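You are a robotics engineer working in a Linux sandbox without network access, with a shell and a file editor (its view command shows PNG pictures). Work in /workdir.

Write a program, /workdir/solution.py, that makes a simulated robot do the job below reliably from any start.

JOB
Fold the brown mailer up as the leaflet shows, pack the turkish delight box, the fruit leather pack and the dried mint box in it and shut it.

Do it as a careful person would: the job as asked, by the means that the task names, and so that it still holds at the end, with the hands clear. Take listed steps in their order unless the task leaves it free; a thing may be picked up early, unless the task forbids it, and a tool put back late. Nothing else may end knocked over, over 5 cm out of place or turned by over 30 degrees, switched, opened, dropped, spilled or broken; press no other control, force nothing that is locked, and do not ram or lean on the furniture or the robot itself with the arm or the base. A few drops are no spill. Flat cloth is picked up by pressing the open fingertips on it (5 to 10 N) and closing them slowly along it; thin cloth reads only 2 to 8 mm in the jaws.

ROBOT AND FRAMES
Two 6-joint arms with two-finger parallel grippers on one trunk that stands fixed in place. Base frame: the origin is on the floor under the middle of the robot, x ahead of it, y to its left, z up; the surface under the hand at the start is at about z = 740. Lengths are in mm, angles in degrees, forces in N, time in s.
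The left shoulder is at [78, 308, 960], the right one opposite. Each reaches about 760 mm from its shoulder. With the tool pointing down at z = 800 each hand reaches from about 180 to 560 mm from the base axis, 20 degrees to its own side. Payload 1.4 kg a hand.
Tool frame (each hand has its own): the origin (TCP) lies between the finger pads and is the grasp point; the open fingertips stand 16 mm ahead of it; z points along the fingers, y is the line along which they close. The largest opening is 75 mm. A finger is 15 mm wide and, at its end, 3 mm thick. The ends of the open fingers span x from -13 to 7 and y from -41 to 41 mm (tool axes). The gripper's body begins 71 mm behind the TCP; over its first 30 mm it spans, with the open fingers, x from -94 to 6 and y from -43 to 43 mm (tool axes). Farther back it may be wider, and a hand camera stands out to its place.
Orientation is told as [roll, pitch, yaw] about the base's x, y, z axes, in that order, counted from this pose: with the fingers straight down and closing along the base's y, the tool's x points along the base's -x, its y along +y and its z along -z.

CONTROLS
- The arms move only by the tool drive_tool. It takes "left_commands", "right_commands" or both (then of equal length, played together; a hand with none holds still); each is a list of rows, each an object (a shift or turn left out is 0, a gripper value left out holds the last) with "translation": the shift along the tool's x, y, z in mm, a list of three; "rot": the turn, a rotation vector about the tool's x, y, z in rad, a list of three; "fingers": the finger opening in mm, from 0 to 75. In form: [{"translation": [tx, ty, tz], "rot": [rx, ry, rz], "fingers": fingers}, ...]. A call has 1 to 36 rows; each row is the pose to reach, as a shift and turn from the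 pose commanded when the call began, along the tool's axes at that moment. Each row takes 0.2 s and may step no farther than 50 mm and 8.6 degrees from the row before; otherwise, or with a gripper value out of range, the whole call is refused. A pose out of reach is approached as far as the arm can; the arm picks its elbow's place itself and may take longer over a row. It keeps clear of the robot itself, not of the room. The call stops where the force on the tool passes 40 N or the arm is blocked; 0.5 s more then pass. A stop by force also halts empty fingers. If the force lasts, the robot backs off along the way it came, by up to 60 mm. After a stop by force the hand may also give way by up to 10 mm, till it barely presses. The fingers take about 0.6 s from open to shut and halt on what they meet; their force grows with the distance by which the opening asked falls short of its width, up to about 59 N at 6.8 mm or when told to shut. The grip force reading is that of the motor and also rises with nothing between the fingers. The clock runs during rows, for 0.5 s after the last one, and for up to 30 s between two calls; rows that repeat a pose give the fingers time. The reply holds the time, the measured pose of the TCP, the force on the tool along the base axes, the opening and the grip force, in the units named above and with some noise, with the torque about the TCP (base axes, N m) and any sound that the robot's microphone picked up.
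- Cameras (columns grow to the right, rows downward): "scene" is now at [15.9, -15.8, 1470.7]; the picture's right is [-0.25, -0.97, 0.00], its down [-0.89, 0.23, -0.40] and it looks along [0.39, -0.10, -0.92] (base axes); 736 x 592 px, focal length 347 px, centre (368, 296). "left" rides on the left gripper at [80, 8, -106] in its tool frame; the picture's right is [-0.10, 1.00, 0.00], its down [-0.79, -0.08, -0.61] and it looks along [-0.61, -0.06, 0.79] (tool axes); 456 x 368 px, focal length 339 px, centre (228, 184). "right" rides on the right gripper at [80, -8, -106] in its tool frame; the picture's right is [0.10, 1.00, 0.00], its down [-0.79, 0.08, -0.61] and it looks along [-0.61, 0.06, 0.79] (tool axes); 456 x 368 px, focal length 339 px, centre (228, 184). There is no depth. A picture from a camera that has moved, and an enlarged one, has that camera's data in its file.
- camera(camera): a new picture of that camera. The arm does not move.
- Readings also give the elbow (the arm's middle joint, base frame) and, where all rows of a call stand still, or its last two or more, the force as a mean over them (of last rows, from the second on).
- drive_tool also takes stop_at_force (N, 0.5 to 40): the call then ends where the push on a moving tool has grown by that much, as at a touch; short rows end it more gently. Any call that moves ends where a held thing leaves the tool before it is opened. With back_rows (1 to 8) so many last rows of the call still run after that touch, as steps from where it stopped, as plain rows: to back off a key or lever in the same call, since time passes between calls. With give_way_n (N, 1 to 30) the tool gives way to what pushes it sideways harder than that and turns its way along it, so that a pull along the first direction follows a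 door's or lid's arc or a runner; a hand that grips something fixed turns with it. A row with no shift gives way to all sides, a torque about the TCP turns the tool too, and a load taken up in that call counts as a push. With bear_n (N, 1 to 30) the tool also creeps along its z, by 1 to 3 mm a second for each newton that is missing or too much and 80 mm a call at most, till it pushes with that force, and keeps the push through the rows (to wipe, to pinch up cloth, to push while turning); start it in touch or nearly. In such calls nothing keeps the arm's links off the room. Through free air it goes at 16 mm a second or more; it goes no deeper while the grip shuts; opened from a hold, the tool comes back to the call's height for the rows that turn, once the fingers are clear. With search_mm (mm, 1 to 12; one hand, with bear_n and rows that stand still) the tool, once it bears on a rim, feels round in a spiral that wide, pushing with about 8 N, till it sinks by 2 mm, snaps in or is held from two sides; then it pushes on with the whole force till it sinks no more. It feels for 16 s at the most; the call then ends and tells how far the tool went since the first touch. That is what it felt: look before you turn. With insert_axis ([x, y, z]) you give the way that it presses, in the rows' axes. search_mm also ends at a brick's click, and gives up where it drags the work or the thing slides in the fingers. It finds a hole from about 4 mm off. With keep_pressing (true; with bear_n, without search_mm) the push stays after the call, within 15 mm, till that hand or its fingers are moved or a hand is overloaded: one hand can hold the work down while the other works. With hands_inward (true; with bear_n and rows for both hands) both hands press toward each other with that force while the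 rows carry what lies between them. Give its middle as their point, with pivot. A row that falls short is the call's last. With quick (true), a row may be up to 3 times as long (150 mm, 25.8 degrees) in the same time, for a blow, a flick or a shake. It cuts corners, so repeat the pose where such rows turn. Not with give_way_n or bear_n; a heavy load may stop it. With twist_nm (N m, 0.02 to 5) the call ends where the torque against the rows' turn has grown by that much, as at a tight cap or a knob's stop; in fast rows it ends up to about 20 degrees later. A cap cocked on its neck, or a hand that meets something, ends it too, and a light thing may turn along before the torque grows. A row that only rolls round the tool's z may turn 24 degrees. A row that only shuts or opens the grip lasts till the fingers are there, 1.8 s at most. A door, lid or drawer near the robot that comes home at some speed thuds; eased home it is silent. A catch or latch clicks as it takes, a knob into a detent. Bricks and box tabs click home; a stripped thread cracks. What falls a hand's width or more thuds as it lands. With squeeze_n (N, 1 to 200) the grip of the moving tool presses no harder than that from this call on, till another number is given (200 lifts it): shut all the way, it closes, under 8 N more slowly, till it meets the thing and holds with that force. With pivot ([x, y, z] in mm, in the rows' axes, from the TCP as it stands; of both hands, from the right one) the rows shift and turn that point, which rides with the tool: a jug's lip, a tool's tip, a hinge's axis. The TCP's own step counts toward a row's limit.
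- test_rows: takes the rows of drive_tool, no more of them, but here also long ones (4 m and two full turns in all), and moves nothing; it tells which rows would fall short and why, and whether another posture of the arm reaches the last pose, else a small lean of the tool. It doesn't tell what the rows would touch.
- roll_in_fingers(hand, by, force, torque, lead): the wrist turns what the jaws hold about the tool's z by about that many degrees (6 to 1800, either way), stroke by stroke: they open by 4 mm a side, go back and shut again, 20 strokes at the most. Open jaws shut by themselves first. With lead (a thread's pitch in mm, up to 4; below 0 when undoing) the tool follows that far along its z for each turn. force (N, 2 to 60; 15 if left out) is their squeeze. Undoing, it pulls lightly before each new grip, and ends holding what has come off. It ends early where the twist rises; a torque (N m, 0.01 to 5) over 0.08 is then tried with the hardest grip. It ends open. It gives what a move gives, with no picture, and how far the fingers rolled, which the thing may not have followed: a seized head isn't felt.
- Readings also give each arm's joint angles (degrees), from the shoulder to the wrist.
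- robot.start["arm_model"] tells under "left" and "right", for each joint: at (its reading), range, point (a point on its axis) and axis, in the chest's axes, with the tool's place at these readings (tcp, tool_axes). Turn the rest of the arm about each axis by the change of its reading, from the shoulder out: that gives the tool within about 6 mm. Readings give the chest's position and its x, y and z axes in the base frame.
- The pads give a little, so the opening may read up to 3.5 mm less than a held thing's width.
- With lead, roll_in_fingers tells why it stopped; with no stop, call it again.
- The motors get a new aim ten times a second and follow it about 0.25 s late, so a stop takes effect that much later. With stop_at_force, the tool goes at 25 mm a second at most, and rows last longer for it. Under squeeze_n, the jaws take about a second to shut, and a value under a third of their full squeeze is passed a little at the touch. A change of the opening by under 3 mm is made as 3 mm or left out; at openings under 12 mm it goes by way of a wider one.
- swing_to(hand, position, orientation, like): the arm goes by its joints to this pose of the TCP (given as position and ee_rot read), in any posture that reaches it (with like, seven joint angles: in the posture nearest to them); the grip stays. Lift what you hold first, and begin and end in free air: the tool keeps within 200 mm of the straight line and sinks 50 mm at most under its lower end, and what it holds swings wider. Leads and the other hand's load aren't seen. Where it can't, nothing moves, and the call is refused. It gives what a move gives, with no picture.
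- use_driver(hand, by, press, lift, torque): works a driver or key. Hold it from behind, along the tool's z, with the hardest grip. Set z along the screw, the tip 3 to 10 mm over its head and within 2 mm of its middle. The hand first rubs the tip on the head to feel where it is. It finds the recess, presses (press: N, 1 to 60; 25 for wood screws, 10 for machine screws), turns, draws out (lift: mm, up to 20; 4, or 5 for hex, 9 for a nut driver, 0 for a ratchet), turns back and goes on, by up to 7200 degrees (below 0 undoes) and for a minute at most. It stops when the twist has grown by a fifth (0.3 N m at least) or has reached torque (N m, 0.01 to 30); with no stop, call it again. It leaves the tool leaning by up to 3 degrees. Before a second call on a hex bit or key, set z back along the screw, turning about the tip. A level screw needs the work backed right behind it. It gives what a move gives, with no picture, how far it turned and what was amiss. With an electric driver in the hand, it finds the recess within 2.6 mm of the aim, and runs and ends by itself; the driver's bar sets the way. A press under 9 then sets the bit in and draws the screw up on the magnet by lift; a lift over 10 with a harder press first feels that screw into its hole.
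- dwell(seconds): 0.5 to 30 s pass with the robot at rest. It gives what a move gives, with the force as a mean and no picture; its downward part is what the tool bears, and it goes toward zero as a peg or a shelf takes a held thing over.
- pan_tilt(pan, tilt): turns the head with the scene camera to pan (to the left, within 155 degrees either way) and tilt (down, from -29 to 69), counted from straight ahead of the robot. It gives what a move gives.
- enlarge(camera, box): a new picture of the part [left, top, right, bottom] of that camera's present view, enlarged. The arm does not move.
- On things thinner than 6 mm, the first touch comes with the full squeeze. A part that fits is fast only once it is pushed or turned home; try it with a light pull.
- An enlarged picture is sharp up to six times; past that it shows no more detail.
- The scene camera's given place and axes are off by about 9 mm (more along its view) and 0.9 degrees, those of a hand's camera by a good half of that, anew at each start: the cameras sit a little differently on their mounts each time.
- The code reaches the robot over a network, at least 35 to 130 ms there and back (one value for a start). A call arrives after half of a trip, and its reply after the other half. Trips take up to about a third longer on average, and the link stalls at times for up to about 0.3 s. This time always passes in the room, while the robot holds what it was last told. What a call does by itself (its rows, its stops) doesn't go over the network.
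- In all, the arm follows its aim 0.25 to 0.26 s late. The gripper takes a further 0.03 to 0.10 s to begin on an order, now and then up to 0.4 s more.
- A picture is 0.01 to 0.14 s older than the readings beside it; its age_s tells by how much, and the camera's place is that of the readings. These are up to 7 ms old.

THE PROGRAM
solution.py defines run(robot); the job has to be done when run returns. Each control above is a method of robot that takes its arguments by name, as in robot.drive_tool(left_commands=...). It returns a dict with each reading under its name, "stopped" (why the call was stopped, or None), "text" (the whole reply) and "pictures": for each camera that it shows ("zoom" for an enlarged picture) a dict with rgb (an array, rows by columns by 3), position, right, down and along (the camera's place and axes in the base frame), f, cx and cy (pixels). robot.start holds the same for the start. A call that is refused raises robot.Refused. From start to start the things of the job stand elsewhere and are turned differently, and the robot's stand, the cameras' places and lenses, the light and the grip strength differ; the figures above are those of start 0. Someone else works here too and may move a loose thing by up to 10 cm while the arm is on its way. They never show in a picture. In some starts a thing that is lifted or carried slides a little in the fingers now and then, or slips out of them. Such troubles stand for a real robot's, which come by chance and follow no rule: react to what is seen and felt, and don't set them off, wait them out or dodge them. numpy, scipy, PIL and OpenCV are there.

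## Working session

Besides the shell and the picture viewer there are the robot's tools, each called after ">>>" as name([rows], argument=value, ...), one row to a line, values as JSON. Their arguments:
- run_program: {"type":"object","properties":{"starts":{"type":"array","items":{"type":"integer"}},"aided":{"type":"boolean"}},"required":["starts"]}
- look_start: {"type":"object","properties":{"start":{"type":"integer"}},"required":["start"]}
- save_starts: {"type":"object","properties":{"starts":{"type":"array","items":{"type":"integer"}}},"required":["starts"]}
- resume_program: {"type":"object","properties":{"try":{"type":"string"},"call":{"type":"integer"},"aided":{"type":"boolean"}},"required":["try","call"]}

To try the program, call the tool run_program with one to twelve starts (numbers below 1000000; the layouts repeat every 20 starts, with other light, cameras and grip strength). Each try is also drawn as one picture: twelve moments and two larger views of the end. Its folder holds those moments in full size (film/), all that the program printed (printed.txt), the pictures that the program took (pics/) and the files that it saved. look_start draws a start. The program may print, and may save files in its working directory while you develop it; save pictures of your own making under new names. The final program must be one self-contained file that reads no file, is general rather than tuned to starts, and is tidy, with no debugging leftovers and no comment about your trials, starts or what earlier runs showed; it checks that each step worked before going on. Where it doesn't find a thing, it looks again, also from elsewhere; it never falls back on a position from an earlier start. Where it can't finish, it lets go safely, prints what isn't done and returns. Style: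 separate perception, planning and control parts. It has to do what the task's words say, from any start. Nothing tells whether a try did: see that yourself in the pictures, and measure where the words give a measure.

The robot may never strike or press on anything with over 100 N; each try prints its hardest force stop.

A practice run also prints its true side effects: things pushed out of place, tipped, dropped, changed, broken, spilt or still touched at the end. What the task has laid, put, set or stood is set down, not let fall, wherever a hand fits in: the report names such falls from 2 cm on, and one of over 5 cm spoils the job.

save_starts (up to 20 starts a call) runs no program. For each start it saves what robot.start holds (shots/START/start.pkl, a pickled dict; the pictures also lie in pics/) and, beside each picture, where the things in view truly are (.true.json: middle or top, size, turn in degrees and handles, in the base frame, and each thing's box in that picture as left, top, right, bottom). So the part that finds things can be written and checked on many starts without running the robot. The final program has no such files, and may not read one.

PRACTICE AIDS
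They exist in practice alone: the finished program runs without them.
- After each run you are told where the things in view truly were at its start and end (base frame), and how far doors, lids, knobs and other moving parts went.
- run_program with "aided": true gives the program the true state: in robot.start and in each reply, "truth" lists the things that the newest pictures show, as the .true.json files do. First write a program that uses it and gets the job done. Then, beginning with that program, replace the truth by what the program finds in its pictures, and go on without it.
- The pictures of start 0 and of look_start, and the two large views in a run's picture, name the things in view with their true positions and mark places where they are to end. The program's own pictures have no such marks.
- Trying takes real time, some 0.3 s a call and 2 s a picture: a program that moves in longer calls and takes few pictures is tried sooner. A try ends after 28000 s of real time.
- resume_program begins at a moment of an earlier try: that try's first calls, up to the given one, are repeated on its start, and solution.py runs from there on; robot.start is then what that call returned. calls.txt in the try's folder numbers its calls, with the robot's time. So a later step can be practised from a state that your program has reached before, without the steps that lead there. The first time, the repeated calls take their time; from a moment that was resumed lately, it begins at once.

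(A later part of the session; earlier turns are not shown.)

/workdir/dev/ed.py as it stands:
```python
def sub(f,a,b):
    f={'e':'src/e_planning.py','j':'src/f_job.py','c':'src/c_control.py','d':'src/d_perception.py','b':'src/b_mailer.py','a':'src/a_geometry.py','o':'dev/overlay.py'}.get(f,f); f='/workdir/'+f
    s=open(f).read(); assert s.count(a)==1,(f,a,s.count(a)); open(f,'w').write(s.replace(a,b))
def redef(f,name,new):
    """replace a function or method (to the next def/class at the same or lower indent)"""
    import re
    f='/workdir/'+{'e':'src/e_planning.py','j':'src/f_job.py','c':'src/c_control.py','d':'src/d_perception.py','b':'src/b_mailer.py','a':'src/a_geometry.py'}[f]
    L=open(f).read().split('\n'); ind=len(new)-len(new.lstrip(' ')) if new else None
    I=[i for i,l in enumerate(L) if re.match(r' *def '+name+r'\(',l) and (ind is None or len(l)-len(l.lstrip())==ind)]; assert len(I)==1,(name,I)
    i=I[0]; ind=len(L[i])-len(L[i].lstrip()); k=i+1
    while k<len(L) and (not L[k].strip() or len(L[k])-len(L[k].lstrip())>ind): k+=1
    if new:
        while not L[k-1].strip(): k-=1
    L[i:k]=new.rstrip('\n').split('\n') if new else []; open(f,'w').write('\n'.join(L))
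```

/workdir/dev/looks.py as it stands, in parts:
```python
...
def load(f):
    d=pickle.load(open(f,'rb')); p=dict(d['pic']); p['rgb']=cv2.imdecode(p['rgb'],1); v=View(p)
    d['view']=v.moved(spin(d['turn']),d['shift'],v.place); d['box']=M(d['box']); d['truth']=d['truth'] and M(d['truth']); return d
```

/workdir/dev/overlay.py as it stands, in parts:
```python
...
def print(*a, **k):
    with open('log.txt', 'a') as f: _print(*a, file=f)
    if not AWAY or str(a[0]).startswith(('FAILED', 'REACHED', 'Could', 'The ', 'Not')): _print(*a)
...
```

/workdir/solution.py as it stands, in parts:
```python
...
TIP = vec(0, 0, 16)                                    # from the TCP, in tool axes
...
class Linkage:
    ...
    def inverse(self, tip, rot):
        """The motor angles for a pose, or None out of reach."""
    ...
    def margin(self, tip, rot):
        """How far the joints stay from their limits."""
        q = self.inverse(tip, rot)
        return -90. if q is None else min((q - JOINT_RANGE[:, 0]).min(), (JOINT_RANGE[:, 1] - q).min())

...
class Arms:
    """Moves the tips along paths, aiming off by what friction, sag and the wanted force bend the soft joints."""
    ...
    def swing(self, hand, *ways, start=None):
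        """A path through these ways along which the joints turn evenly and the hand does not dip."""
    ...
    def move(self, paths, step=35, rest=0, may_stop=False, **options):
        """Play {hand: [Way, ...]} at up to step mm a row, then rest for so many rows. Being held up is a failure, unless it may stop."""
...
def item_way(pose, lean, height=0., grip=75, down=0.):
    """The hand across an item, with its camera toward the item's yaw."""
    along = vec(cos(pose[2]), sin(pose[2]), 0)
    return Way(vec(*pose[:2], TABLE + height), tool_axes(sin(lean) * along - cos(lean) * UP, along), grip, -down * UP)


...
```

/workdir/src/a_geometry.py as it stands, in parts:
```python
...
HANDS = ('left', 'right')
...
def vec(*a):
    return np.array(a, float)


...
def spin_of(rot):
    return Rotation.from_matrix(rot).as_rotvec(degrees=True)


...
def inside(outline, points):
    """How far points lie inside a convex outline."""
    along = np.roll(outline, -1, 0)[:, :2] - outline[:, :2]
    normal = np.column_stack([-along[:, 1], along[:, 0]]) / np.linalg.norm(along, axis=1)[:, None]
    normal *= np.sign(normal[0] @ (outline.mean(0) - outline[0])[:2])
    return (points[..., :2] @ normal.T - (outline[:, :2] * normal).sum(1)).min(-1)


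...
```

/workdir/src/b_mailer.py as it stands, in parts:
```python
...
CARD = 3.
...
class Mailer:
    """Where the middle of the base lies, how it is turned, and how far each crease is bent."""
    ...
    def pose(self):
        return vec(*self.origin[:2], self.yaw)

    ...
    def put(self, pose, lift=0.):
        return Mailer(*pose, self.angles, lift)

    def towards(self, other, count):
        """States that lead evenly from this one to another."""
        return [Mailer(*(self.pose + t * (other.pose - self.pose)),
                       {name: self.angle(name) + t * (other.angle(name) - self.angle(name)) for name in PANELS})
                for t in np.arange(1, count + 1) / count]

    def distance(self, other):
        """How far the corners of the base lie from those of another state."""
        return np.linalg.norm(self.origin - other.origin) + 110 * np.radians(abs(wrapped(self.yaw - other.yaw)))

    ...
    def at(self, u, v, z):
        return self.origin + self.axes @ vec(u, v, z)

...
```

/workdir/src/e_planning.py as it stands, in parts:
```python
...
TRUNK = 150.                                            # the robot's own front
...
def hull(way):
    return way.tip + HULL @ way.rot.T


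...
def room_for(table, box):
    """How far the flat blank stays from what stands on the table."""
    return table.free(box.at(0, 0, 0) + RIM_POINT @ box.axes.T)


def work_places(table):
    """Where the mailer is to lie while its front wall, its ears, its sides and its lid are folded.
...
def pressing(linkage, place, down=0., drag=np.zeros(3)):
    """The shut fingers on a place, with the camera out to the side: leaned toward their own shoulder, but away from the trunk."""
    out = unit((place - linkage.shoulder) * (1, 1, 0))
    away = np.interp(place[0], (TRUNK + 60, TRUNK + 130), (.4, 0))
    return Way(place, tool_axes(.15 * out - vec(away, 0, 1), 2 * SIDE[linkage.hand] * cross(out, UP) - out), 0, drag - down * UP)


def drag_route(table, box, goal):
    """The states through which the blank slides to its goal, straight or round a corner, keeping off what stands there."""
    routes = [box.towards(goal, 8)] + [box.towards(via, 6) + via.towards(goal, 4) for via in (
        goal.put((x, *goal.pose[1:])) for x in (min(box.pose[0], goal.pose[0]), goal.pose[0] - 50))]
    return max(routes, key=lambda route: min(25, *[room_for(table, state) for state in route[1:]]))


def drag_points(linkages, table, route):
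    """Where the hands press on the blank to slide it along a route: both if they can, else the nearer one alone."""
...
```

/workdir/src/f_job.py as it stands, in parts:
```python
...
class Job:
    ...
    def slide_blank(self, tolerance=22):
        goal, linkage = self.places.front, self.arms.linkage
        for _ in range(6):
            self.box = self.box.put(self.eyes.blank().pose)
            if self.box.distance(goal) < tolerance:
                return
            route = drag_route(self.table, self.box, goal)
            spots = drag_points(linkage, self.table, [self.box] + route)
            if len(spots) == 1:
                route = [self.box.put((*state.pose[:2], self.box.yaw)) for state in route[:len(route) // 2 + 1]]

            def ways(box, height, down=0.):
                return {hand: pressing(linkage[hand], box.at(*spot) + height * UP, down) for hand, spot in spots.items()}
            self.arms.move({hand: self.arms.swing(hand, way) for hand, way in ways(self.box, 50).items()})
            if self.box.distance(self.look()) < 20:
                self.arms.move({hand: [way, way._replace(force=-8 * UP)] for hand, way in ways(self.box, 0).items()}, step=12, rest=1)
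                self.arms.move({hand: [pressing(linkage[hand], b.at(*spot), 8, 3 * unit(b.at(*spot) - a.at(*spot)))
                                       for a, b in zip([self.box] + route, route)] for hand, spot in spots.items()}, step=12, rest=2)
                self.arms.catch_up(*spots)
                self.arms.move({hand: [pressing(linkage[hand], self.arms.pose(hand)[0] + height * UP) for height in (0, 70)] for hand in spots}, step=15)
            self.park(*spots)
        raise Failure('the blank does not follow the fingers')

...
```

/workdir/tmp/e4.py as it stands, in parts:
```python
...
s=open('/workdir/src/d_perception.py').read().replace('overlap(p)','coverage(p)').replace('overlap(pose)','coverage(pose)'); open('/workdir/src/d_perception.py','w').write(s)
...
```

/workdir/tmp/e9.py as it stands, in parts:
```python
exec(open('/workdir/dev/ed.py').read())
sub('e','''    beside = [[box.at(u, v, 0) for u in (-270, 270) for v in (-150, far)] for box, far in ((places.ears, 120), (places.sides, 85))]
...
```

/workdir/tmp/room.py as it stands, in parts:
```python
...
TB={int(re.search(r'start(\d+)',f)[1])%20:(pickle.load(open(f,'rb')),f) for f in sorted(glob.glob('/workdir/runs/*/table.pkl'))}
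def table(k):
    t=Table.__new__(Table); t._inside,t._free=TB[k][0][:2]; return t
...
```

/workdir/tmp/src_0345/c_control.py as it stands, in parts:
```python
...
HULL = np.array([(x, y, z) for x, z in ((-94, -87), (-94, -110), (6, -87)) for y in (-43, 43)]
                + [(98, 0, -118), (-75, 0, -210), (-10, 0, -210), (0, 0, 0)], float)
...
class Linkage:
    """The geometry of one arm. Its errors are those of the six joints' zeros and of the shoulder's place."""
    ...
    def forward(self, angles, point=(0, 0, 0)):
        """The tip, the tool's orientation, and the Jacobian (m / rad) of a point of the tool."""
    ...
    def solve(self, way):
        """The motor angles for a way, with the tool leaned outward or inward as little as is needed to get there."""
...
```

```bash
cd /workdir; grep -n "" runs/114_start110/log.txt | cut -c1-190 | sed -n '1,60p'; ls runs/114_start110
```

```text
1:0 find the things t=0
2:  head [-0.2  0.6  0. ] [ 0.   0.  -6.2] frame [  5.8 -11.7   0.9] [ 300.8 -126.7 -143.1]
3:  places [ 425. -120.  -90.] [372. -70. -90.] [376.   0. -90.] [385.   0. -90.] [690.   24.9  90. ] [560.3 227.3  79. ] [581.6 -45.7 146. ]
4:1 put the things aside t=13
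5:2 slide the blank within reach t=145
6:  [80] slide_blank:1662 [ 297.8 -126.7 -142.1] t0 err [ 0.5 -0.8 -0. ] 
7:  [91] slide_blank:1662 [ 297.7 -122.7 -141.1] t0 err [ 0.2 -0.1 -0.9] 
8:  [102] slide_blank:1662 [ 297.7 -122.7 -141.1] t0 err [ 0.3 -0.1 -0.9] 
9:  [113] slide_blank:1662 [ 297.7 -122.7 -141.1] t0 err [ 0.3 -0.1 -0.9] 
10:  [124] slide_blank:1662 [ 297.7 -122.7 -141.1] t0 err [ 0.1 -0.1 -0.9] 
11:  [135] slide_blank:1662 [ 297.7 -122.7 -141.1] t0 err [ 0.2 -0.2 -0.9] 
12:Could not slide the blank within reach: the blank does not follow the fingers.
13:  [148] slide_blank:1662 [ 297.7 -122.7 -141.1] t0 err [ 0.1 -0.  -0.9] 
14:  [159] slide_blank:1662 [ 297.7 -122.7 -141.1] t0 err [ 0.2 -0.1 -0.9] 
15:  [170] slide_blank:1662 [ 297.7 -122.7 -141.1] t0 err [ 0.2 -0.1 -0.9] 
16:  [181] slide_blank:1662 [ 297.7 -122.7 -141.1] t0 err [ 0.3 -0.1 -0.9] 
17:  [192] slide_blank:1662 [ 297.7 -122.7 -141.1] t0 err [ 0.2 -0.1 -0.9] 
18:  [203] slide_blank:1662 [ 297.7 -122.7 -141.1] t0 err [ 0.3 -0.1 -0.9] 
19:Could not slide the blank within reach: the blank does not follow the fingers.
20:  [216] slide_blank:1662 [ 297.7 -122.7 -141.1] t0 err [ 0.1 -0.2 -0.9] 
21:  [227] slide_blank:1662 [ 297.7 -122.7 -141.1] t0 err [ 0.3 -0.1 -0.9] 
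22:  [238] slide_blank:1662 [ 297.7 -122.7 -141.1] t0 err [ 0.3 -0.1 -0.9] 
23:  [249] slide_blank:1662 [ 297.7 -122.7 -141.1] t0 err [ 0.3 -0.1 -0.9] 
24:  [260] slide_blank:1662 [ 297.7 -122.7 -141.1] t0 err [ 0.3 -0.1 -0.9] 
25:  [271] slide_blank:1662 [ 297.7 -122.7 -141.1] t0 err [ 0.1  0.  -0.9] 
26:Could not slide the blank within reach: the blank does not follow the fingers.
27:  [284] slide_blank:1662 [ 297.7 -122.7 -141.1] t0 err [ 0.2 -0.1 -0.9] 
28:  [295] slide_blank:1662 [ 297.7 -122.7 -141.1] t0 err [ 0.3 -0.1 -0.9] 
29:  [306] slide_blank:1662 [ 297.7 -122.7 -141.1] t0 err [ 0.2 -0.1 -0.9] 
30:  [317] slide_blank:1662 [ 297.7 -122.7 -141.1] t0 err [ 0.1  0.  -0.9] 
31:  [328] slide_blank:1662 [ 297.7 -122.7 -141.1] t0 err [ 0.3 -0.  -0.9] 
32:  [339] slide_blank:1662 [ 297.7 -122.7 -141.1] t0 err [ 0.2  0.1 -0.9] 
33:Could not slide the blank within reach: the blank does not follow the fingers.
calls.txt
film
film.png
log.txt
look0080.pkl
look0091.pkl
look0102.pkl
look0113.pkl
look0124.pkl
look0135.pkl
look0148.pkl
look0159.pkl
look0170.pkl
look0181.pkl
look0192.pkl
look0203.pkl
look0216.pkl
look0227.pkl
look0238.pkl
look0249.pkl
look0260.pkl
look0271.pkl
look0284.pkl
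look0295.pkl
look0306.pkl
look0317.pkl
look0328.pkl
look0339.pkl
pics
printed.txt
solution.py
state1_12.txt
state2_75.txt
table.pkl
```

View /workdir/runs/114_start110/film.png

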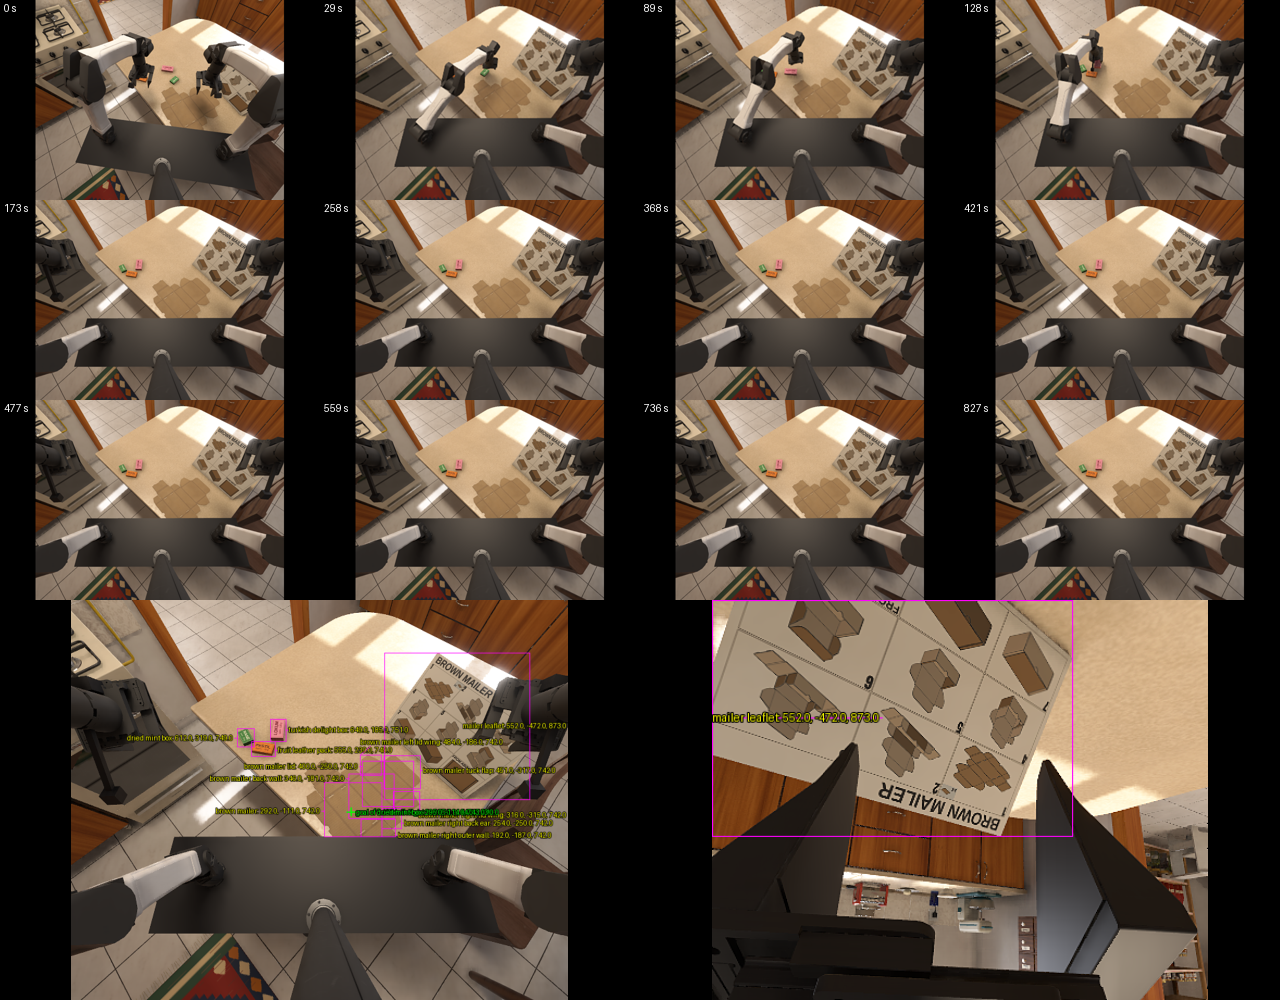

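```bash
cd /workdir; cat tmp/room.py | head -30; cat dev/load.py; grep -n "table.pkl" dev/overlay.py; grep -n "^class Table" -A48 src/d_perception.py
```

```text
exec(open('/workdir/dev/load.py').read())
import re
TB={int(re.search(r'start(\d+)',f)[1])%20:(pickle.load(open(f,'rb')),f) for f in sorted(glob.glob('/workdir/runs/*/table.pkl'))}
def table(k):
    t=Table.__new__(Table); t._inside,t._free=TB[k][0][:2]; return t
def maps(boxes={}):
    ims=[]
    for k in sorted(TB):
        d=TB[k][1][:-9]; f=sorted(glob.glob(d+'pics/*scene.png'))[1]; p=json.load(open(f[:-3]+'json')); p=dict(p.get('camera',p) if isinstance(p.get('camera'),dict) else p); p['rgb']=cv2.imread(f)[:,:,::-1]
        v=View(p); tb=table(k); im=v.from_above(v.rgb); im[tb._inside<=6]*=vec(.4,.4,.9); im[tb._free<0]*=vec(1,.5,.5); im=cv2.resize(im.astype(np.uint8),None,fx=2,fy=2)
        for b,c in zip(boxes.get(k,[]),((255,0,0),(0,0,255),(0,160,0))):
            for o in footprint(b): cv2.polylines(im,[np.round(2*cells(o)).astype(np.int32)],True,c,1)
        im=np.ascontiguousarray(im[::-1,::-1]); cv2.putText(im,str(k),(4,18),0,.6,(255,255,0),2); ims.append(im)
    return ims
if __name__=='__main__':
  for P in eval(sys.argv[1]):
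    b=Mailer(*P); print(P,' '.join(f"{k}:{room_for(table(k),b):.0f}" for k in sorted(TB) if room_for(table(k),b)<40),'| edge',' '.join(f"{k}:{table(k).inside([b.at(u,-125,0) for u in (-70,70)]):.0f}/{table(k).inside([b.at(u,-57,0) for u in (-90,90)]):.0f}" for k in sorted(TB) if table(k).inside([b.at(u,-125,0) for u in (-70,70)])<15))
  tile(maps({k:[Mailer(350,0,-90)] for k in TB}),3)
import glob,pickle,json,sys,time
for _f in sorted(glob.glob('/workdir/src/*.py')): exec(compile(open(_f).read(),_f,'exec'))
np.set_printoptions(precision=1, suppress=True, linewidth=200)
def tile(ims,cols,size=None,name='/workdir/tmp/a.png'):
    size=size or ims[0].shape[1::-1]
    ims=[cv2.resize(np.ascontiguousarray(i).astype(np.uint8),size,interpolation=cv2.INTER_AREA) for i in ims]; ims+=[ims[0]*0]*(-len(ims)%cols)
    cv2.imwrite(name,np.vstack([np.hstack(ims[i:i+cols]) for i in range(0,len(ims),cols)])[:,:,::-1])
def draw(view,box):
    im=view.rgb.astype(np.uint8).copy(); im[view.clear==0]//=2; o=Outline(view,box)
    for p,t,g in zip(o.pixels(view,box),o.on_table,o.groove): cv2.circle(im,(int(p[0]*8),int(p[1]*8)),10,(0,0,255) if g else (255,0,0) if t else (0,255,0),-1,cv2.LINE_AA,3)
    return im
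def shot(k):
    return pickle.load(open(f'/workdir/shots/{k}/start.pkl','rb')),{t['name']:t for t in json.load(open(f'/workdir/shots/{k}/pics/000_scene.true.json'))['things']}
129:                pickle.dump((job.table._inside, job.table._free, job.box.pose, job.items), open('table.pkl', 'wb')); print('  places', *[p.pose for p in job.places if isinstance(p, Mailer)], *job.items.values())
176:class Table:
177-    """The even surface round the things whose outlines are known: where it ends, and where something else stands on it."""
178-
179-    def __init__(self, view, known):
180-        colour = view.from_above(np.log(cv2.GaussianBlur(view.rgb, (0, 0), 1.2) + 12))
181-        slope = np.hypot(cv2.Sobel(colour, cv2.CV_32F, 1, 0), cv2.Sobel(colour, cv2.CV_32F, 0, 1)).max(2) / 8
182-        things = distance_to(covered(known)) < 18
183-        tint = view.from_above(view.tint)
184-        even = (slope < .025) & (np.abs(tint).max(2) < .2) & ~things
185-        _, labels = cv2.connectedComponents((distance_to(~even) > 6).astype(np.uint8), connectivity=4)
186-        parts = [labels == n for n in np.unique(labels[distance_to(things) < 30]) if n > 0]
187-        parts = [(np.percentile(colour[part].mean(1), 70), part) for part in parts
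188-                 if np.count_nonzero(part) > 300 and np.abs(np.median(tint[part], 0)).max() < .07]
189-        if not parts:
190-            raise Failure('the table is not in view')
191-        area = np.any([part for light, part in parts if light > max(p[0] for p in parts) - .35], 0)
192-        self._inside = distance_to(~covered([GRID[area]])) + 6
193-        other = (distance_to((distance_to(area) < 10) | things) > 24) & (GRID[..., 0] > 480)
194-        self._free = distance_to(other) - distance_to(~other) - 24
195-
196-    def inside(self, points):
197-        """How far the points lie, at the least, inside the table's edge."""
198-        return sample(self._inside, cells(points).reshape(-1, 2)).min()
199-
200-    def free(self, points):
201-        """How far the points lie, at the least, from what stands at the back."""
202-        return sample(self._free, cells(points).reshape(-1, 2)).min()
203-
204-
205-class Outline:
206-    """The edges of the mailer that a camera would see, and how well the picture bears them out.
207-
208-    Panels in doubt are left out, with all that hangs on them."""
209-
210-    def __init__(self, view, box, doubt=()):
211-        left_out = []
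212-        for name, panel in PANELS.items():
213-            left_out.append(name in doubt or bool(panel.parent) and left_out[list(PANELS).index(panel.parent)])
214-        places = [box.place(name) for name in PANELS]
215-        rot = np.array([r for r, _ in places])[RIM_PANEL]
216-        middle = np.einsum('nij,nj->ni', rot, RIM_POINT) + np.array([s for _, s in places])[RIM_PANEL]
217-        pixels = view.project(middle)
218-        along = view.project(middle + np.einsum('nij,nj->ni', rot, RIM_ALONG)) - pixels
219-        length = np.linalg.norm(along, axis=1) + 1e-9
220-        normal = along[:, ::-1] * [1, -1] / length[:, None]
221-        across = ((view.project(middle + np.einsum('nij,nj->ni', rot, RIM_OUT)) - pixels) * normal).sum(1)
222-        normal *= np.where(across < 0, -1, 1)[:, None]
223-        face = np.sign(((view.project(middle + rot[:, :, 2]) - pixels) * normal).sum(1))
224-        towards = np.sign(((view.place - middle) * rot[:, :, 2]).sum(1))
```

```bash
cd /workdir; cat > /tmp/q.py <<'EOF'
__name__='x'
exec(open('tmp/room.py').read())
L={h:Linkage(h) for h in HANDS}
t=table(10); print(TB[10][1])
b=Mailer(297.7,-122.7,-141.1); g=work_places(t).front
r=drag_route(t,b,g); print([s.pose for s in r]); sp=drag_points(L,t,[b]+r); print(sp)
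for spot in [(u, 0, CARD) for u in (-190, -125, -50, 50, 125, 190)] + [(u, v, CARD) for u in (-60, 60) for v in (90, 180)]:
    print(spot,b.at(*spot),[int(t.inside(s.at(*spot))) for s in ([b]+r)[::2]])
for k in sorted(TB):
    t=table(k); b=Mailer(*TB[k][0][2]); g=work_places(t).front; r=drag_route(t,b,g); print(k,b.pose,g.pose,len(r),drag_points(L,t,[b]+r))
EOF
python3 /tmp/q.py
```

```text
/workdir/runs/114_start110/table.pkl
[array([ 297.7, -122.2, -132.6]), array([ 297.7, -121.8, -124.1]), array([ 297.7, -121.3, -115.5]), array([ 297.7, -120.9, -107. ]), array([ 297.7, -120.5,  -98.5]), array([ 297.7, -120. ,  -90. ]), array([ 329.5, -120. ,  -90. ]), array([ 361.4, -120. ,  -90. ]), array([ 393.2, -120. ,  -90. ]), array([ 425., -120.,  -90.])]
{'right': (60, 90, 3.0)}
(-190, 0, 3.0) [445.6  -3.4 743. ] [163, 107, 54, 6, 53, 99]
(-125, 0, 3.0) [395.  -44.2 743. ] [127, 94, 57, 20, 82, 143]
(-50, 0, 3.0) [336.6 -91.3 743. ] [82, 68, 53, 38, 101, 163]
(50, 0, 3.0) [ 258.8 -154.1  743. ] [20, 33, 47, 62, 124, 187]
(125, 0, 3.0) [ 200.4 -201.2  743. ] [6, 9, 43, 80, 142, 204]
(190, 0, 3.0) [ 149.8 -242.   743. ] [6, 6, 39, 95, 158, 220]
(-60, 90, 3.0) [ 400.9 -155.1  743. ] [160, 156, 145, 123, 186, 248]
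(-60, 180, 3.0) [ 457.4 -225.1  743. ] [231, 242, 235, 212, 271, 317]
(60, 90, 3.0) [ 307.5 -230.4  743. ] [86, 114, 137, 152, 215, 277]
(60, 180, 3.0) [ 364.  -300.5  743. ] [158, 199, 228, 241, 303, 308]
0 [ 313.7 -240.8  -83.1] [362.  80. -90.] 10 {'left': (-60, 90, 3.0), 'right': (190, 0, 3.0)}
1 [ 336.6 -106.   -99.1] [ 425. -120.  -90.] 8 {'left': (-125, 0, 3.0), 'right': (125, 0, 3.0)}
2 [ 320.7 -120.7 -108.8] [362. -80. -90.] 8 {'left': (-125, 0, 3.0), 'right': (125, 0, 3.0)}
3 [ 274.5 -131.   -72.4] [362. 150. -90.] 10 {'left': (-60, 90, 3.0), 'right': (190, 0, 3.0)}
4 [ 311.7 -171.9 -127.3] [362. 150. -90.] 10 {'left': (-190, 0, 3.0), 'right': (60, 90, 3.0)}
5 [ 417.6 -165.5  -70.5] [ 425. -120.  -90.] 8 {'left': (-125, 0, 3.0), 'right': (125, 0, 3.0)}
6 [ 419.5 -326.8 -125.9] [ 390. -100.  -90.] 10 {'left': (-190, 0, 3.0), 'right': (125, 0, 3.0)}
7 [325.9 -26.4 -76. ] [362. -80. -90.] 8 {'left': (-60, 90, 3.0), 'right': (190, 0, 3.0)}
8 [ 382.2 -186.3 -113.9] [ 390. -100.  -90.] 8 {'left': (-190, 0, 3.0), 'right': (190, 0, 3.0)}
9 [ 237.3 -148.9  -67.8] [362. 150. -90.] 10 {'left': (-60, 180, 3.0), 'right': (190, 0, 3.0)}
10 [ 300.8 -126.7 -143.1] [ 425. -120.  -90.] 10 {'right': (-60, 90, 3.0)}
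11 [ 388.  -187.1  -78.2] [ 390. -100.  -90.] 10 {'left': (-125, 0, 3.0), 'right': (125, 0, 3.0)}
12 [ 250.3 -238.  -111.7] [362. 150. -90.] 10 {'left': (-190, 0, 3.0), 'right': (60, 90, 3.0)}
13 [ 363.7 -176.  -114.8] [362. -80. -90.] 10 {'left': (-125, 0, 3.0), 'right': (125, 0, 3.0)}
14 [ 277.9  -54.8 -116.1] [362. 150. -90.] 10 {'left': (-190, 0, 3.0), 'right': (60, 90, 3.0)}
15 [ 333.7 -307.3  -76.2] [362.  80. -90.] 10 {'left': (-125, 0, 3.0), 'right': (125, 0, 3.0)}
16 [ 331.4 -260.   -68. ] [362.  80. -90.] 10 {'left': (-60, 90, 3.0), 'right': (190, 0, 3.0)}
17 [ 460.5 -189.4  -87.7] [ 425. -120.  -90.] 10 {'left': (-190, 0, 3.0), 'right': (190, 0, 3.0)}
18 [ 288.8 -233.9 -103.6] [362. -80. -90.] 8 {'left': (-190, 0, 3.0), 'right': (60, 90, 3.0)}
19 [280.2 -64.2 -85.9] [362. 150. -90.] 8 {'left': (-60, 90, 3.0), 'right': (190, 0, 3.0)}
```

```bash
cd /workdir; cat > /tmp/e.py <<'EOF'
exec(open('dev/ed.py').read())
redef('e','drag_points','''def drag_plan(linkages, table, box, goal):
    """Where the hands press on the blank to slide it toward its goal, and the states that they lead it through.

    Both hands go as far along the route as they can. If they cannot, the nearer one shifts the blank without turning it."""
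    def awkwardness(hand, place):
        way = pressing(linkages[hand], place)
        try:
            rot = linkages[hand].forward(linkages[hand].solve(way))[1]
        except Failure:
            return np.inf
        return np.linalg.norm(spin_of(rot.T @ way.rot)) + 1000 * (table.inside(place) < 25) + max(0, TRUNK + 70 - hull(way)[:, 0].min())

    def cost(hand, spot, states):
        return max(awkwardness(hand, state.at(*spot)) for state in states[::2] + states[-1:])
    spots = [(u, 0, CARD) for u in (-190, -125, -50, 50, 125, 190)] + [(u, v, CARD) for u in (-60, 60) for v in (90, 180)]
    route = drag_route(table, box, goal)
    for share in (1, 2, 4):
        states = [box] + route[:len(route) // share]
        costs = {(hand, spot): cost(hand, spot, states) for hand in HANDS for spot in spots}
        pairs = [(costs['left', a] + costs['right', b] + .05 * np.linalg.norm(vec(*a) + b - (0, 100, 0)), {'left': a, 'right': b})
                 for a in spots for b in spots if min((state.at(*a) - state.at(*b))[1] for state in states) > 225]
        if pairs and min(pair[0] for pair in pairs) < 60:
            return min(pairs, key=lambda pair: pair[0])[1], states[1:]
    hand, route = 'right' if box.origin[1] < 0 else 'left', box.towards(box.put((*goal.pose[:2], box.yaw)), 8)[:4]
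    return {hand: min(spots, key=lambda spot: cost(hand, spot, [box] + route) + .1 * np.hypot(spot[0], spot[1] - 60))}, route
''')
sub('j','''            route = drag_route(self.table, self.box, goal)
            spots = drag_points(linkage, self.table, [self.box] + route)
            if len(spots) == 1:
                route = [self.box.put((*state.pose[:2], self.box.yaw)) for state in route[:len(route) // 2 + 1]]
''','''            spots, route = drag_plan(linkage, self.table, self.box, goal)
''')
EOF
python3 /tmp/e.py; cat > /tmp/q.py <<'EOF'
__name__='x'
exec(open('tmp/room.py').read())
L={h:Linkage(h) for h in HANDS}; rng=np.random.default_rng(0)
for k in sorted(TB):
  for trial in range(4 if k==10 else 2):
    t=table(k); b=Mailer(*(TB[k][0][2]+(trial>0)*rng.uniform(-1,1,3)*(60,60,10))); g=work_places(t).front; out=[f'{k} {b.pose} room {room_for(t,b):.0f}']
    for i in range(6):
        if b.distance(g)<22: break
        sp,r=drag_plan(L,t,b,g); b=r[-1]; out.append(f"{len(sp)}h->{b.pose} r{min(room_for(t,s) for s in r):.0f}")
    if len(out)>2 or k==10: print(*out)
EOF
python3 /tmp/q.py
```

```text
3 [ 229.4 -110.5  -69.4] room 87 2h->[229.4 106.6 -86.6] r54 2h->[362. 150. -90.] r-40
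10 [ 300.8 -126.7 -143.1] room 17 2h->[ 300.8 -121.1  -98.9] r13 2h->[ 425. -120.  -90.] r28
10 [ 310.4 -150.9 -139.7] room -9 2h->[ 425. -120.  -90.] r-15
10 [ 264.7  -73.6 -145.8] room 80 2h->[ 425. -120.  -90.] r28
10 [ 253.4 -111.2 -134.6] room 54 2h->[ 425. -120.  -90.] r28
```

```bash
cd /workdir; grep -v "^  \[" runs/114_start114/log.txt | cut -c1-330 | head -24; grep -n "^def parked" -A22 src/e_planning.py; grep -n "^LEANS\|^PACKING\|^TRUNK" src/*.py;  grep -v "^  \[" runs/114_start103/log.txt | cut -c1-330 | grep -A12 "^10 " 
```

```text
0 find the things t=0
  head [ 0.1 -0.2  0. ] [ 0.   0.  -1.1] frame [-3.1 -2.8 -0.1] [ 277.9  -54.8 -116.1]
  places [362. 150. -90.] [340.  90. -90.] [364.   0. -90.] [385.   0. -90.] [480.5 286.5  -7. ] [476.3 102.1   2. ] [211.  180.1  62. ]
1 put the things aside t=13
   SHORT 19 take:1531<holding:1580 left  row 16 (row 16: the arm would meet the robot's body; short by 7.0 mm and 1.0 degrees)
   SHORT 21 take:1531<holding:1580 left  row 1 (row 1: the arm would meet the robot's body; short by 6.0 mm and 1.0 degrees)
   SHORT 23 take:1531<holding:1580 left  row 1 (row 1: the arm would meet the robot's body; short by 6.0 mm and 1.0 degrees)
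   SHORT 25 take:1531<holding:1580 left  row 1 (row 1: the arm would meet the robot's body; short by 6.0 mm and 1.0 degrees)
   SHORT 27 take:1531<holding:1580 left  row 1 (row 1: the arm would meet the robot's body; short by 6.0 mm and 1.0 degrees)
   SHORT 29 take:1531<holding:1580 left  row 1 (row 1: the arm would meet the robot's body; short by 6.0 mm and 1.0 degrees)
Could not put the things aside: left hand out of reach, approached as far as the arm can: row 1 (row 1: the arm would meet the robot's body; short by 6.0 mm and 1.0 degrees).
   SHORT 31 let_go:1394<clear_hands:1405 left  row 1 (row 1: the arm would meet the robot's body; short by 4.0 mm and 1.0 degrees)
   SHORT 33 let_go:1394<clear_hands:1405 left  row 1 (row 1: the arm would meet the robot's body; short by 5.0 mm and 1.0 degrees)
   SHORT 35 let_go:1394<clear_hands:1405 left  row 1 (row 1: the arm would meet the robot's body; short by 4.0 mm and 1.0 degrees)
   SHORT 37 let_go:1394<clear_hands:1405 left  row 1 (row 1: the arm would meet the robot's body; short by 5.0 mm and 1.0 degrees)
   SHORT 39 let_go:1394<clear_hands:1405 left  row 1 (row 1: the arm would meet the robot's body; short by 4.0 mm and 1.0 degrees)
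   SHORT 41 let_go:1394<clear_hands:1405 left  row 1 (row 1: the arm would meet the robot's body; short by 4.0 mm and 1.0 degrees)
The left hand is held up: left hand out of reach, approached as far as the arm can: row 1 (row 1: the arm would meet the robot's body; short by 4.0 mm and 1.0 degrees).
   SHORT 43 let_go:1394<clear_hands:1405 left  row 1 (row 1: the arm would meet the robot's body; short by 4.0 mm and 1.0 degrees)
   SHORT 45 let_go:1394<clear_hands:1405 left  row 1 (row 1: the arm would meet the robot's body; short by 4.0 mm and 1.0 degrees)
   SHORT 47 let_go:1394<clear_hands:1405 left  row 1 (row 1: the arm would meet the robot's body; short by 5.0 mm and 1.0 degrees)
   SHORT 49 let_go:1394<clear_hands:1405 left  row 1 (row 1: the arm would meet the robot's body; short by 4.0 mm and 1.0 degrees)
   SHORT 51 let_go:1394<clear_hands:1405 left  row 1 (row 1: the arm would meet the robot's body; short by 4.0 mm and 1.0 degrees)
   SHORT 53 let_go:1394<clear_hands:1405 left  row 1 (row 1: the arm would meet the robot's body; short by 4.0 mm and 1.0 degrees)
44:def parked(linkage):
45-    return Way(*linkage.forward(PARKED)[:2], 75)
46-
47-
48-def upright(box, hand, out=0., back=0.):
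49-    """The tool closing along u, leaned toward its own side and toward the robot."""
50-    return box.tool(cos(back) * vec(-SIDE[hand] * sin(out), 0, -cos(out)) + vec(0, sin(back), 0), (0, -1, 0))
51-
52-
53-def stand_by(box, hand):
54-    return box.way((SIDE[hand] * 235, -20, 170), upright(box, hand, 35))
55-
56-
57-def hull(way):
58-    return way.tip + HULL @ way.rot.T
59-
60-
61-def lever_way(box, hand, place, finger, rock, grip, force=(0, 0, 0), both=False):
62-    """The open hand astride the front wall, rocked toward the lid, with its outer (1) or inner (-1) finger at a place."""
63-    rot = box.axes @ turn((-1, 0, 0), rock) @ tool_axes(-UP, (SIDE[hand], 0, 0))
64-    point = vec(0, 37 * finger * np.sign(-rot[:, 1] @ box.axes[:, 1]), 0)
65-    return Way(box.at(*place) - rot @ point, rot, grip, box.axes @ vec(*force), point * (not both))
66-
src/e_planning.py:5:TRUNK = 150.                                            # the robot's own front
src/e_planning.py:12:LEANS = range(-28, 25, 4)                               # of a hand that takes an item; the positive ones lower its body
src/e_planning.py:13:PACKING_LEANS = range(-28, 9, 4)
10 lock the right side t=700
   SHORT 302 carry:1440<raise_back_wall:1832 left  row 11 (row 11: the arm would meet the robot's body; short by 3.0 mm and 2.0 degrees)
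   SHORT 304 carry:1440<raise_back_wall:1832 left  row 1 (row 1: the arm would meet the robot's body; short by 17.0 mm and 3.0 degrees)
   SHORT 306 carry:1440<raise_back_wall:1832 left  row 1 (row 1: the arm would meet the robot's body; short by 23.0 mm and 2.0 degrees)
   SHORT 308 carry:1440<raise_back_wall:1832 left  row 1 (row 1: the arm would meet the robot's body; short by 22.0 mm and 2.0 degrees)
   SHORT 310 carry:1440<raise_back_wall:1832 left  row 1 (row 1: the arm would meet the robot's body; short by 22.0 mm and 2.0 degrees)
   SHORT 312 carry:1440<raise_back_wall:1832 left  row 1 (row 1: the arm would meet the robot's body; short by 22.0 mm and 3.0 degrees)
Could not lock the right side: left hand out of reach, approached as far as the arm can: row 1 (row 1: the arm would meet the robot's body; short by 22.0 mm and 3.0 degrees).
   SHORT 315 let_go:1395<clear_hands:1405 left  row 1 (row 1: the arm would meet the robot's body; short by 15.0 mm and 0.0 degrees)
   SHORT 317 let_go:1395<clear_hands:1405 left  row 1 (row 1: the arm would meet the robot's body; short by 29.0 mm and 1.0 degrees)
   SHORT 319 let_go:1395<clear_hands:1405 left  row 1 (row 1: the arm would meet the robot's body; short by 45.0 mm and 2.0 degrees)
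   SHORT 321 let_go:1395<clear_hands:1405 left  row 1 (row 1: the arm would meet the robot's body; short by 29.0 mm and 1.0 degrees)
   SHORT 323 let_go:1395<clear_hands:1405 left  row 1 (row 1: the arm would meet the robot's body; short by 30.0 mm and 1.0 degrees)
```

```bash
cd /workdir; cat src/[a-e]*.py > solution.py; cat >> solution.py <<'EOF'
def run(robot):
    import pickle
    A = Arms(robot); L = A.linkage['left']; rng = np.random.default_rng(0); out = []
    A.move({'left': A.swing('left', item_way((330, 200, 90), 0, 120))})
    tip0, rot0 = A.command['left']
    while len(out) < 500:
        pose = vec(rng.uniform(180, 290), rng.uniform(-60, 400), rng.uniform(0, 360)); lean = rng.uniform(-28, 24); h = rng.choice([0, 30, 60, 100])
        w = item_way(pose, lean, h)
        if L.margin(w.tip, w.rot) < 6 or not 135 < hull(w)[:, 0].min() < 215: continue
        q0, q1 = L.inverse(tip0, rot0), L.inverse(w.tip, w.rot); rows = []
        for t in (.33, .66, 1):
            tip, rot, _ = L.forward(q0 + t * (q1 - q0))
            if t < 1: tip = tip + (60, 0, 0)
            rows.append({'translation': (rot0.T @ (tip - rot @ TIP - tip0) + TIP).tolist(), 'rot': np.radians(spin_of(rot0.T @ rot)).tolist(), 'fingers': 75})
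        try: r = robot.test_rows(left_commands=rows)['text']
        except robot.Refused as e: r = 'REFUSED ' + str(e)
        out.append((pose, lean, h, r))
    pickle.dump(out, open('trunk.pkl', 'wb'))
    for o in out[:4]: print(o)
EOF
```

```text
(no output)
```

>>> run_program(starts=[114], aided=true)

```text
start 114: the program ran to its end; ended at 51 s after 501 calls; force stops 0; side effects: none; picture: runs/128_start114/film.png
truly, at the start (base frame, mm): brown mailer middle [281.0, -52.0, 741.0], turned -116.0 degrees; turkish delight box middle [480.0, 289.0, 751.0], turned 172.0 degrees; brown mailer inside top [284.0, -54.0, 743.0], turned -116.0 degrees; fruit leather pack middle [480.0, 106.0, 749.0], turned -180.0 degrees; dried mint box middle [213.0, 181.0, 749.0], turned -116.0 degrees; brown mailer back wall middle [361.0, -91.0, 741.0], turned to -0.0 degrees (shut 90.0, open 0.0); brown mailer right outer wall middle [225.0, -165.0, 741.0], turned to -0.0 degrees (shut 90.0, open 0.0); brown mailer front wall middle [201.0, -13.0, 741.0], turned to 0.0 degrees (shut 90.0, open 0.0); brown mailer right back ear middle [309.0, -194.0, 741.0], turned to 0.0 degrees (shut 90.0, open 0.0); brown mailer left inner wall middle [368.0, 125.0, 741.0], turned to 0.0 degrees (shut 90.0, open 0.0); brown mailer right wall top middle [210.0, -197.0, 741.0], turned to 0.0 degrees (shut 90.0, open 0.0); brown mailer left wall top middle [352.0, 93.0, 741.0], turned to 0.0 degrees (shut 90.0, open 0.0); brown mailer left outer wall middle [336.0, 61.0, 741.0], turned to -0.0 degrees (shut 90.0, open 0.0); brown mailer left front ear middle [253.0, 90.0, 741.0], turned to -0.0 degrees (shut 90.0, open 0.0); brown mailer right inner wall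 middle [194.0, -229.0, 741.0], turned to 0.0 degrees (shut 90.0, open 0.0); brown mailer left back ear middle [410.0, 13.0, 741.0], turned to 0.0 degrees (shut 90.0, open 0.0)
truly, at the end (base frame, mm): brown mailer middle [281.0, -52.0, 741.0], turned -116.0 degrees; turkish delight box middle [480.0, 289.0, 751.0], turned 172.0 degrees; brown mailer inside top [284.0, -54.0, 743.0], turned -116.0 degrees; fruit leather pack middle [480.0, 106.0, 749.0], turned -180.0 degrees; dried mint box middle [213.0, 181.0, 749.0], turned -116.0 degrees; brown mailer left inner wall middle [368.0, 125.0, 741.0], turned to 0.0 degrees (shut 90.0, open 0.0); brown mailer left wall top middle [352.0, 93.0, 741.0], turned to 0.0 degrees (shut 90.0, open 0.0); brown mailer left front ear middle [253.0, 90.0, 741.0], turned to -0.0 degrees (shut 90.0, open 0.0); brown mailer left outer wall middle [336.0, 61.0, 741.0], turned to -0.0 degrees (shut 90.0, open 0.0); brown mailer left back ear middle [410.0, 13.0, 741.0], turned to 0.0 degrees (shut 90.0, open 0.0); brown mailer back wall middle [361.0, -91.0, 741.0], turned to -0.0 degrees (shut 90.0, open 0.0); brown mailer right outer wall middle [225.0, -165.0, 741.0], turned to -0.0 degrees (shut 90.0, open 0.0); brown mailer front wall middle [201.0, -13.0, 741.0], turned to 0.0 degrees (shut 90.0, open 0.0); brown mailer right back ear middle [309.0, -194.0, 741.0], turned to 0.0 degrees (shut 90.0, open 0.0); brown mailer right wall top middle [210.0, -197.0, 741.0], turned to 0.0 degrees (shut 90.0, open 0.0); brown mailer right inner wall middle [194.0, -229.0, 741.0], turned to 0.0 degrees (shut 90.0, open 0.0)
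truly, parts that move: brown mailer back wall turns from 90 (shut) to 0 (open) degrees: -0 at the start, -0 to -0 on the way, -0 at the end; brown mailer right outer wall turns from 90 (shut) to 0 (open) degrees: -0 at the start, -0 to -0 on the way, -0 at the end; brown mailer front wall turns from 90 (shut) to 0 (open) degrees: 0 at the start, 0 to 0 on the way, 0 at the end; brown mailer right back ear turns from 90 (shut) to 0 (open) degrees: 0 at the start, 0 to 0 on the way, 0 at the end; brown mailer left inner wall turns from 90 (shut) to 0 (open) degrees: 0 at the start, 0 to 0 on the way, 0 at the end; brown mailer right wall top turns from 90 (shut) to 0 (open) degrees: 0 at the start, 0 to 0 on the way, 0 at the end; brown mailer left wall top turns from 90 (shut) to 0 (open) degrees: 0 at the start, 0 to 0 on the way, 0 at the end; brown mailer left outer wall turns from 90 (shut) to 0 (open) degrees: -0 at the start, -0 to -0 on the way, -0 at the end
(array([215.40563302, 213.37801389, 121.64804118]), -7.635811972535617, np.int64(60), "left hand would fall short: row 3 (row 3: the arm would meet the robot's body; short by 4.0 mm and 0.0 degrees; no clear posture reaches the last pose from here; it does with the tool turned by [-8.0, 13.0, -2.0] degrees about the base axes)")
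(array([277.93017872,  44.49249303, 224.34737209]), -23.631202133715988, np.int64(30), 'left hand would fall short: row 3 (row 3: the arm would meet the other arm; short by 44.0 mm and 23.0 degrees; no clear posture reaches the last pose from here; it does with the tool turned by [-14.0, 1.0, -4.0] degrees about the base axes)')
(array([216.97287666,   9.12855477, 162.12217199]), 13.408862054939299, np.int64(60), 'left hand would fall short: row 3 (row 3: the arm would meet the other arm; short by 121.0 mm and 24.0 degrees; no clear posture reaches the last pose from here; it does with the tool turned by [-28.0, 9.0, 7.0] degrees about the base axes)')
(array([220.16211851, -11.4721714 , 226.47893455]), 20.212036759529106, np.int64(100), 'left hand would fall short: row 3 (row 3: the arm would meet the other arm; short by 16.0 mm and 7.0 degrees; no clear posture reaches the last pose from here; it does with the tool turned by [-10.0, -10.0, 5.0] degrees about the base axes)')
```

```bash
cd /workdir; cat > /tmp/q.py <<'EOF'
exec(open('dev/load.py').read())
D=pickle.load(open('runs/128_start114/trunk.pkl','rb')); R=[]
for pose,lean,h,t in D:
    if 'other arm' in t or 'REFUSED' in t or 'row 1' in t or 'row 2' in t: continue
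    if 'short' in t and 'body' not in t and 'would fall' in t: continue
    R.append((item_way(pose,lean,h),"robot's body" in t,pose,lean,h,t))
print(len(R),sum(r[1] for r in R))
y=np.array([r[1] for r in R])
def best(m):
    o=np.argsort(m); errs=[(np.sum(y[m>=c])+np.sum(~y[m<c]),c) for c in m]; return min(errs), m[y].max()
print('old',best(np.array([hull(r[0])[:,0].min() for r in R])))
# distance of points to the plate (x<150, z 885..893 and above?)
for cam in (0,20,29,35):
  for cx in (90,98,106):
    H=np.vstack([HULL[:6],HULL[7:],[(cx,-cam+8,-118),(cx,cam+8,-118)]])
    print(cam,cx,best(np.array([(r[0].tip+H@r[0].rot.T)[:,0].min() for r in R])))
m=np.array([hull(r[0])[:,0].min() for r in R])
for i in np.argsort(-m):
    if y[i] and m[i]>165:
        P=hull(R[i][0]); k=P[:,0].argmin(); print(R[i][2],round(R[i][3]),R[i][4],P[k],HULL[k],re.findall('short by [\d.]+',R[i][5]))
EOF
python3 /tmp/q.py 2>&1 | grep -v Warn | head -60
```

```text
  P=hull(R[i][0]); k=P[:,0].argmin(); print(R[i][2],round(R[i][3]),R[i][4],P[k],HULL[k],re.findall('short by [\d.]+',R[i][5]))
332 108
old ((np.int64(67), np.float64(158.0394899719077)), np.float64(183.77035258769538))
0 90 ((np.int64(64), np.float64(160.9171463057338)), np.float64(180.18258659030374))
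0 98 ((np.int64(72), np.float64(158.28964980467606)), np.float64(176.8975830503644))
0 106 ((np.int64(82), np.float64(153.46638427667213)), np.float64(176.8975830503644))
20 90 ((np.int64(73), np.float64(151.06116596076697)), np.float64(176.8975830503644))
20 98 ((np.int64(81), np.float64(145.3703079745967)), np.float64(176.8975830503644))
20 106 ((np.int64(92), np.float64(138.54395113410442)), np.float64(176.8975830503644))
29 90 ((np.int64(80), np.float64(143.51769016658713)), np.float64(175.59646488543046))
29 98 ((np.int64(88), np.float64(145.43833703759577)), np.float64(175.59646488543046))
29 106 ((np.int64(97), np.float64(128.5970524498647)), np.float64(175.59646488543046))
35 90 ((np.int64(80), np.float64(144.00089891907817)), np.float64(175.59646488543046))
35 98 ((np.int64(90), np.float64(143.37593009446215)), np.float64(175.59646488543046))
35 106 ((np.int64(96), np.float64(127.51576035085635)), np.float64(175.59646488543046))
[244.  126.5 242.5] -18 0 [183.8  10.9 820.9] [  98.    0. -118.] ['short by 23.0']
[269.9 348.1 223.4] -16 0 [177.3 260.6 825.5] [  98.    0. -118.] ['short by 16.0']
[214.1 248.5 259.6] 23 60 [176.9 284.  882.5] [  6.  43. -87.] ['short by 3.0']
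[220.3  99.4  94.5] -12 30 [175.6 119.7 853.9] [  6. -43. -87.] ['short by 8.0']
[204.3 241.2 110.1] 24 60 [174.1 198.6 882. ] [  6. -43. -87.] ['short by 9.0']
[224.8 315.8 106.8] -20 30 [173.5 337.1 849.8] [  6. -43. -87.] ['short by 8.0']
[273.3  71.8 216.4] -15 0 [172.9  -2.3 829.3] [  98.    0. -118.] ['short by 15.0']
[256.6 146.5  69.8] 20 30 [172.7  42.6 840.4] [ -94.  -43. -110.] ['short by 4.0']
[214.1 313.6 255.7] 0 60 [171.  318.6 887. ] [  6.  43. -87.] ['short by 6.0']
[202.2 232.1 113.7] 16 0 [170.4 197.5 825.1] [  6. -43. -87.] ['short by 14.0']
[209.4 391.1 254.5] 10 0 [170.3 410.9 826.8] [  6.  43. -87.] ['short by 12.0']
[218.6 188.7 106.4] -13 60 [170.1 201.3 883.3] [  6. -43. -87.] ['short by 5.0']
[211.4 322.1 261.3] 9 30 [170.  335.7 856.9] [  6.  43. -87.] ['short by 13.0']
[256.6  90.9  63.1] 7 0 [169.9  15.  837.6] [ -94.  -43. -110.] ['short by 9.0']
[234.5 192.5  75.9] 3 0 [168.7 107.1 845.6] [ -94.  -43. -110.] ['short by 13.0']
[216.2 270.8 274.4] -18 30 [168.7 329.1 882.2] [-94.  43. -87.] ['short by 40.0']
[255.  140.6  56. ] -1 30 [167.6  88.1 858.6] [-94. -43. -87.] ['short by 10.0']
[202.7 384.6 123.1] 15 60 [167.5 438.6 939.2] [  98.    0. -118.] ['short by 5.0']
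[212.6 231.4 259.3] -7 30 [167.3 223.5 855.7] [  6.  43. -87.] ['short by 15.0']
[277.1 204.7 152.9] -15 0 [165.9 261.8 828.9] [  98.    0. -118.] ['short by 6.0']
[198.8 332.2 120.1] 14 30 [165.3 390.  908.1] [  98.    0. -118.] ['short by 16.0']
```

```bash
cd /workdir; cat >> /tmp/q.py <<'EOF'
print('---')
from scipy.optimize import differential_evolution
tips=np.array([r[0].tip for r in R]); rots=np.array([r[0].rot for r in R])
for T in (175,180,185,190): print(T,'false safe',np.sum(y&(m>T)),'false unsafe',np.sum(~y&(m<=T)),'of',np.sum(~y))
for extra in ([(40,0,-210)],[(40,-30,-200),(40,30,-200)],[(50,0,-170)],[(60,0,-200)],[(30,-45,-160),(30,45,-160)],[(98,-29,-130),(98,29,-130)],[(70,0,-190)],[(70,-25,-170),(70,25,-170)]):
    H=np.vstack([HULL,extra]); mm=(tips[:,None,0]+np.einsum('nj,kj->nk',rots[:,0],H)).min(1); T=mm[y].max()
    print(extra,round(T),'false unsafe',np.sum(~y&(mm<=T)))
EOF
python3 /tmp/q.py 2>&1 | sed -n '/^---/,$p'
```

```text
---
175 false safe 4 false unsafe 83 of 224
180 false safe 1 false unsafe 108 of 224
185 false safe 0 false unsafe 128 of 224
190 false safe 0 false unsafe 149 of 224
[(40, 0, -210)] 184 false unsafe 121
[(40, -30, -200), (40, 30, -200)] 177 false unsafe 98
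[(50, 0, -170)] 184 false unsafe 121
[(60, 0, -200)] 184 false unsafe 121
[(30, -45, -160), (30, 45, -160)] 177 false unsafe 101
[(98, -29, -130), (98, 29, -130)] 177 false unsafe 141
[(70, 0, -190)] 184 false unsafe 121
[(70, -25, -170), (70, 25, -170)] 177 false unsafe 102
```

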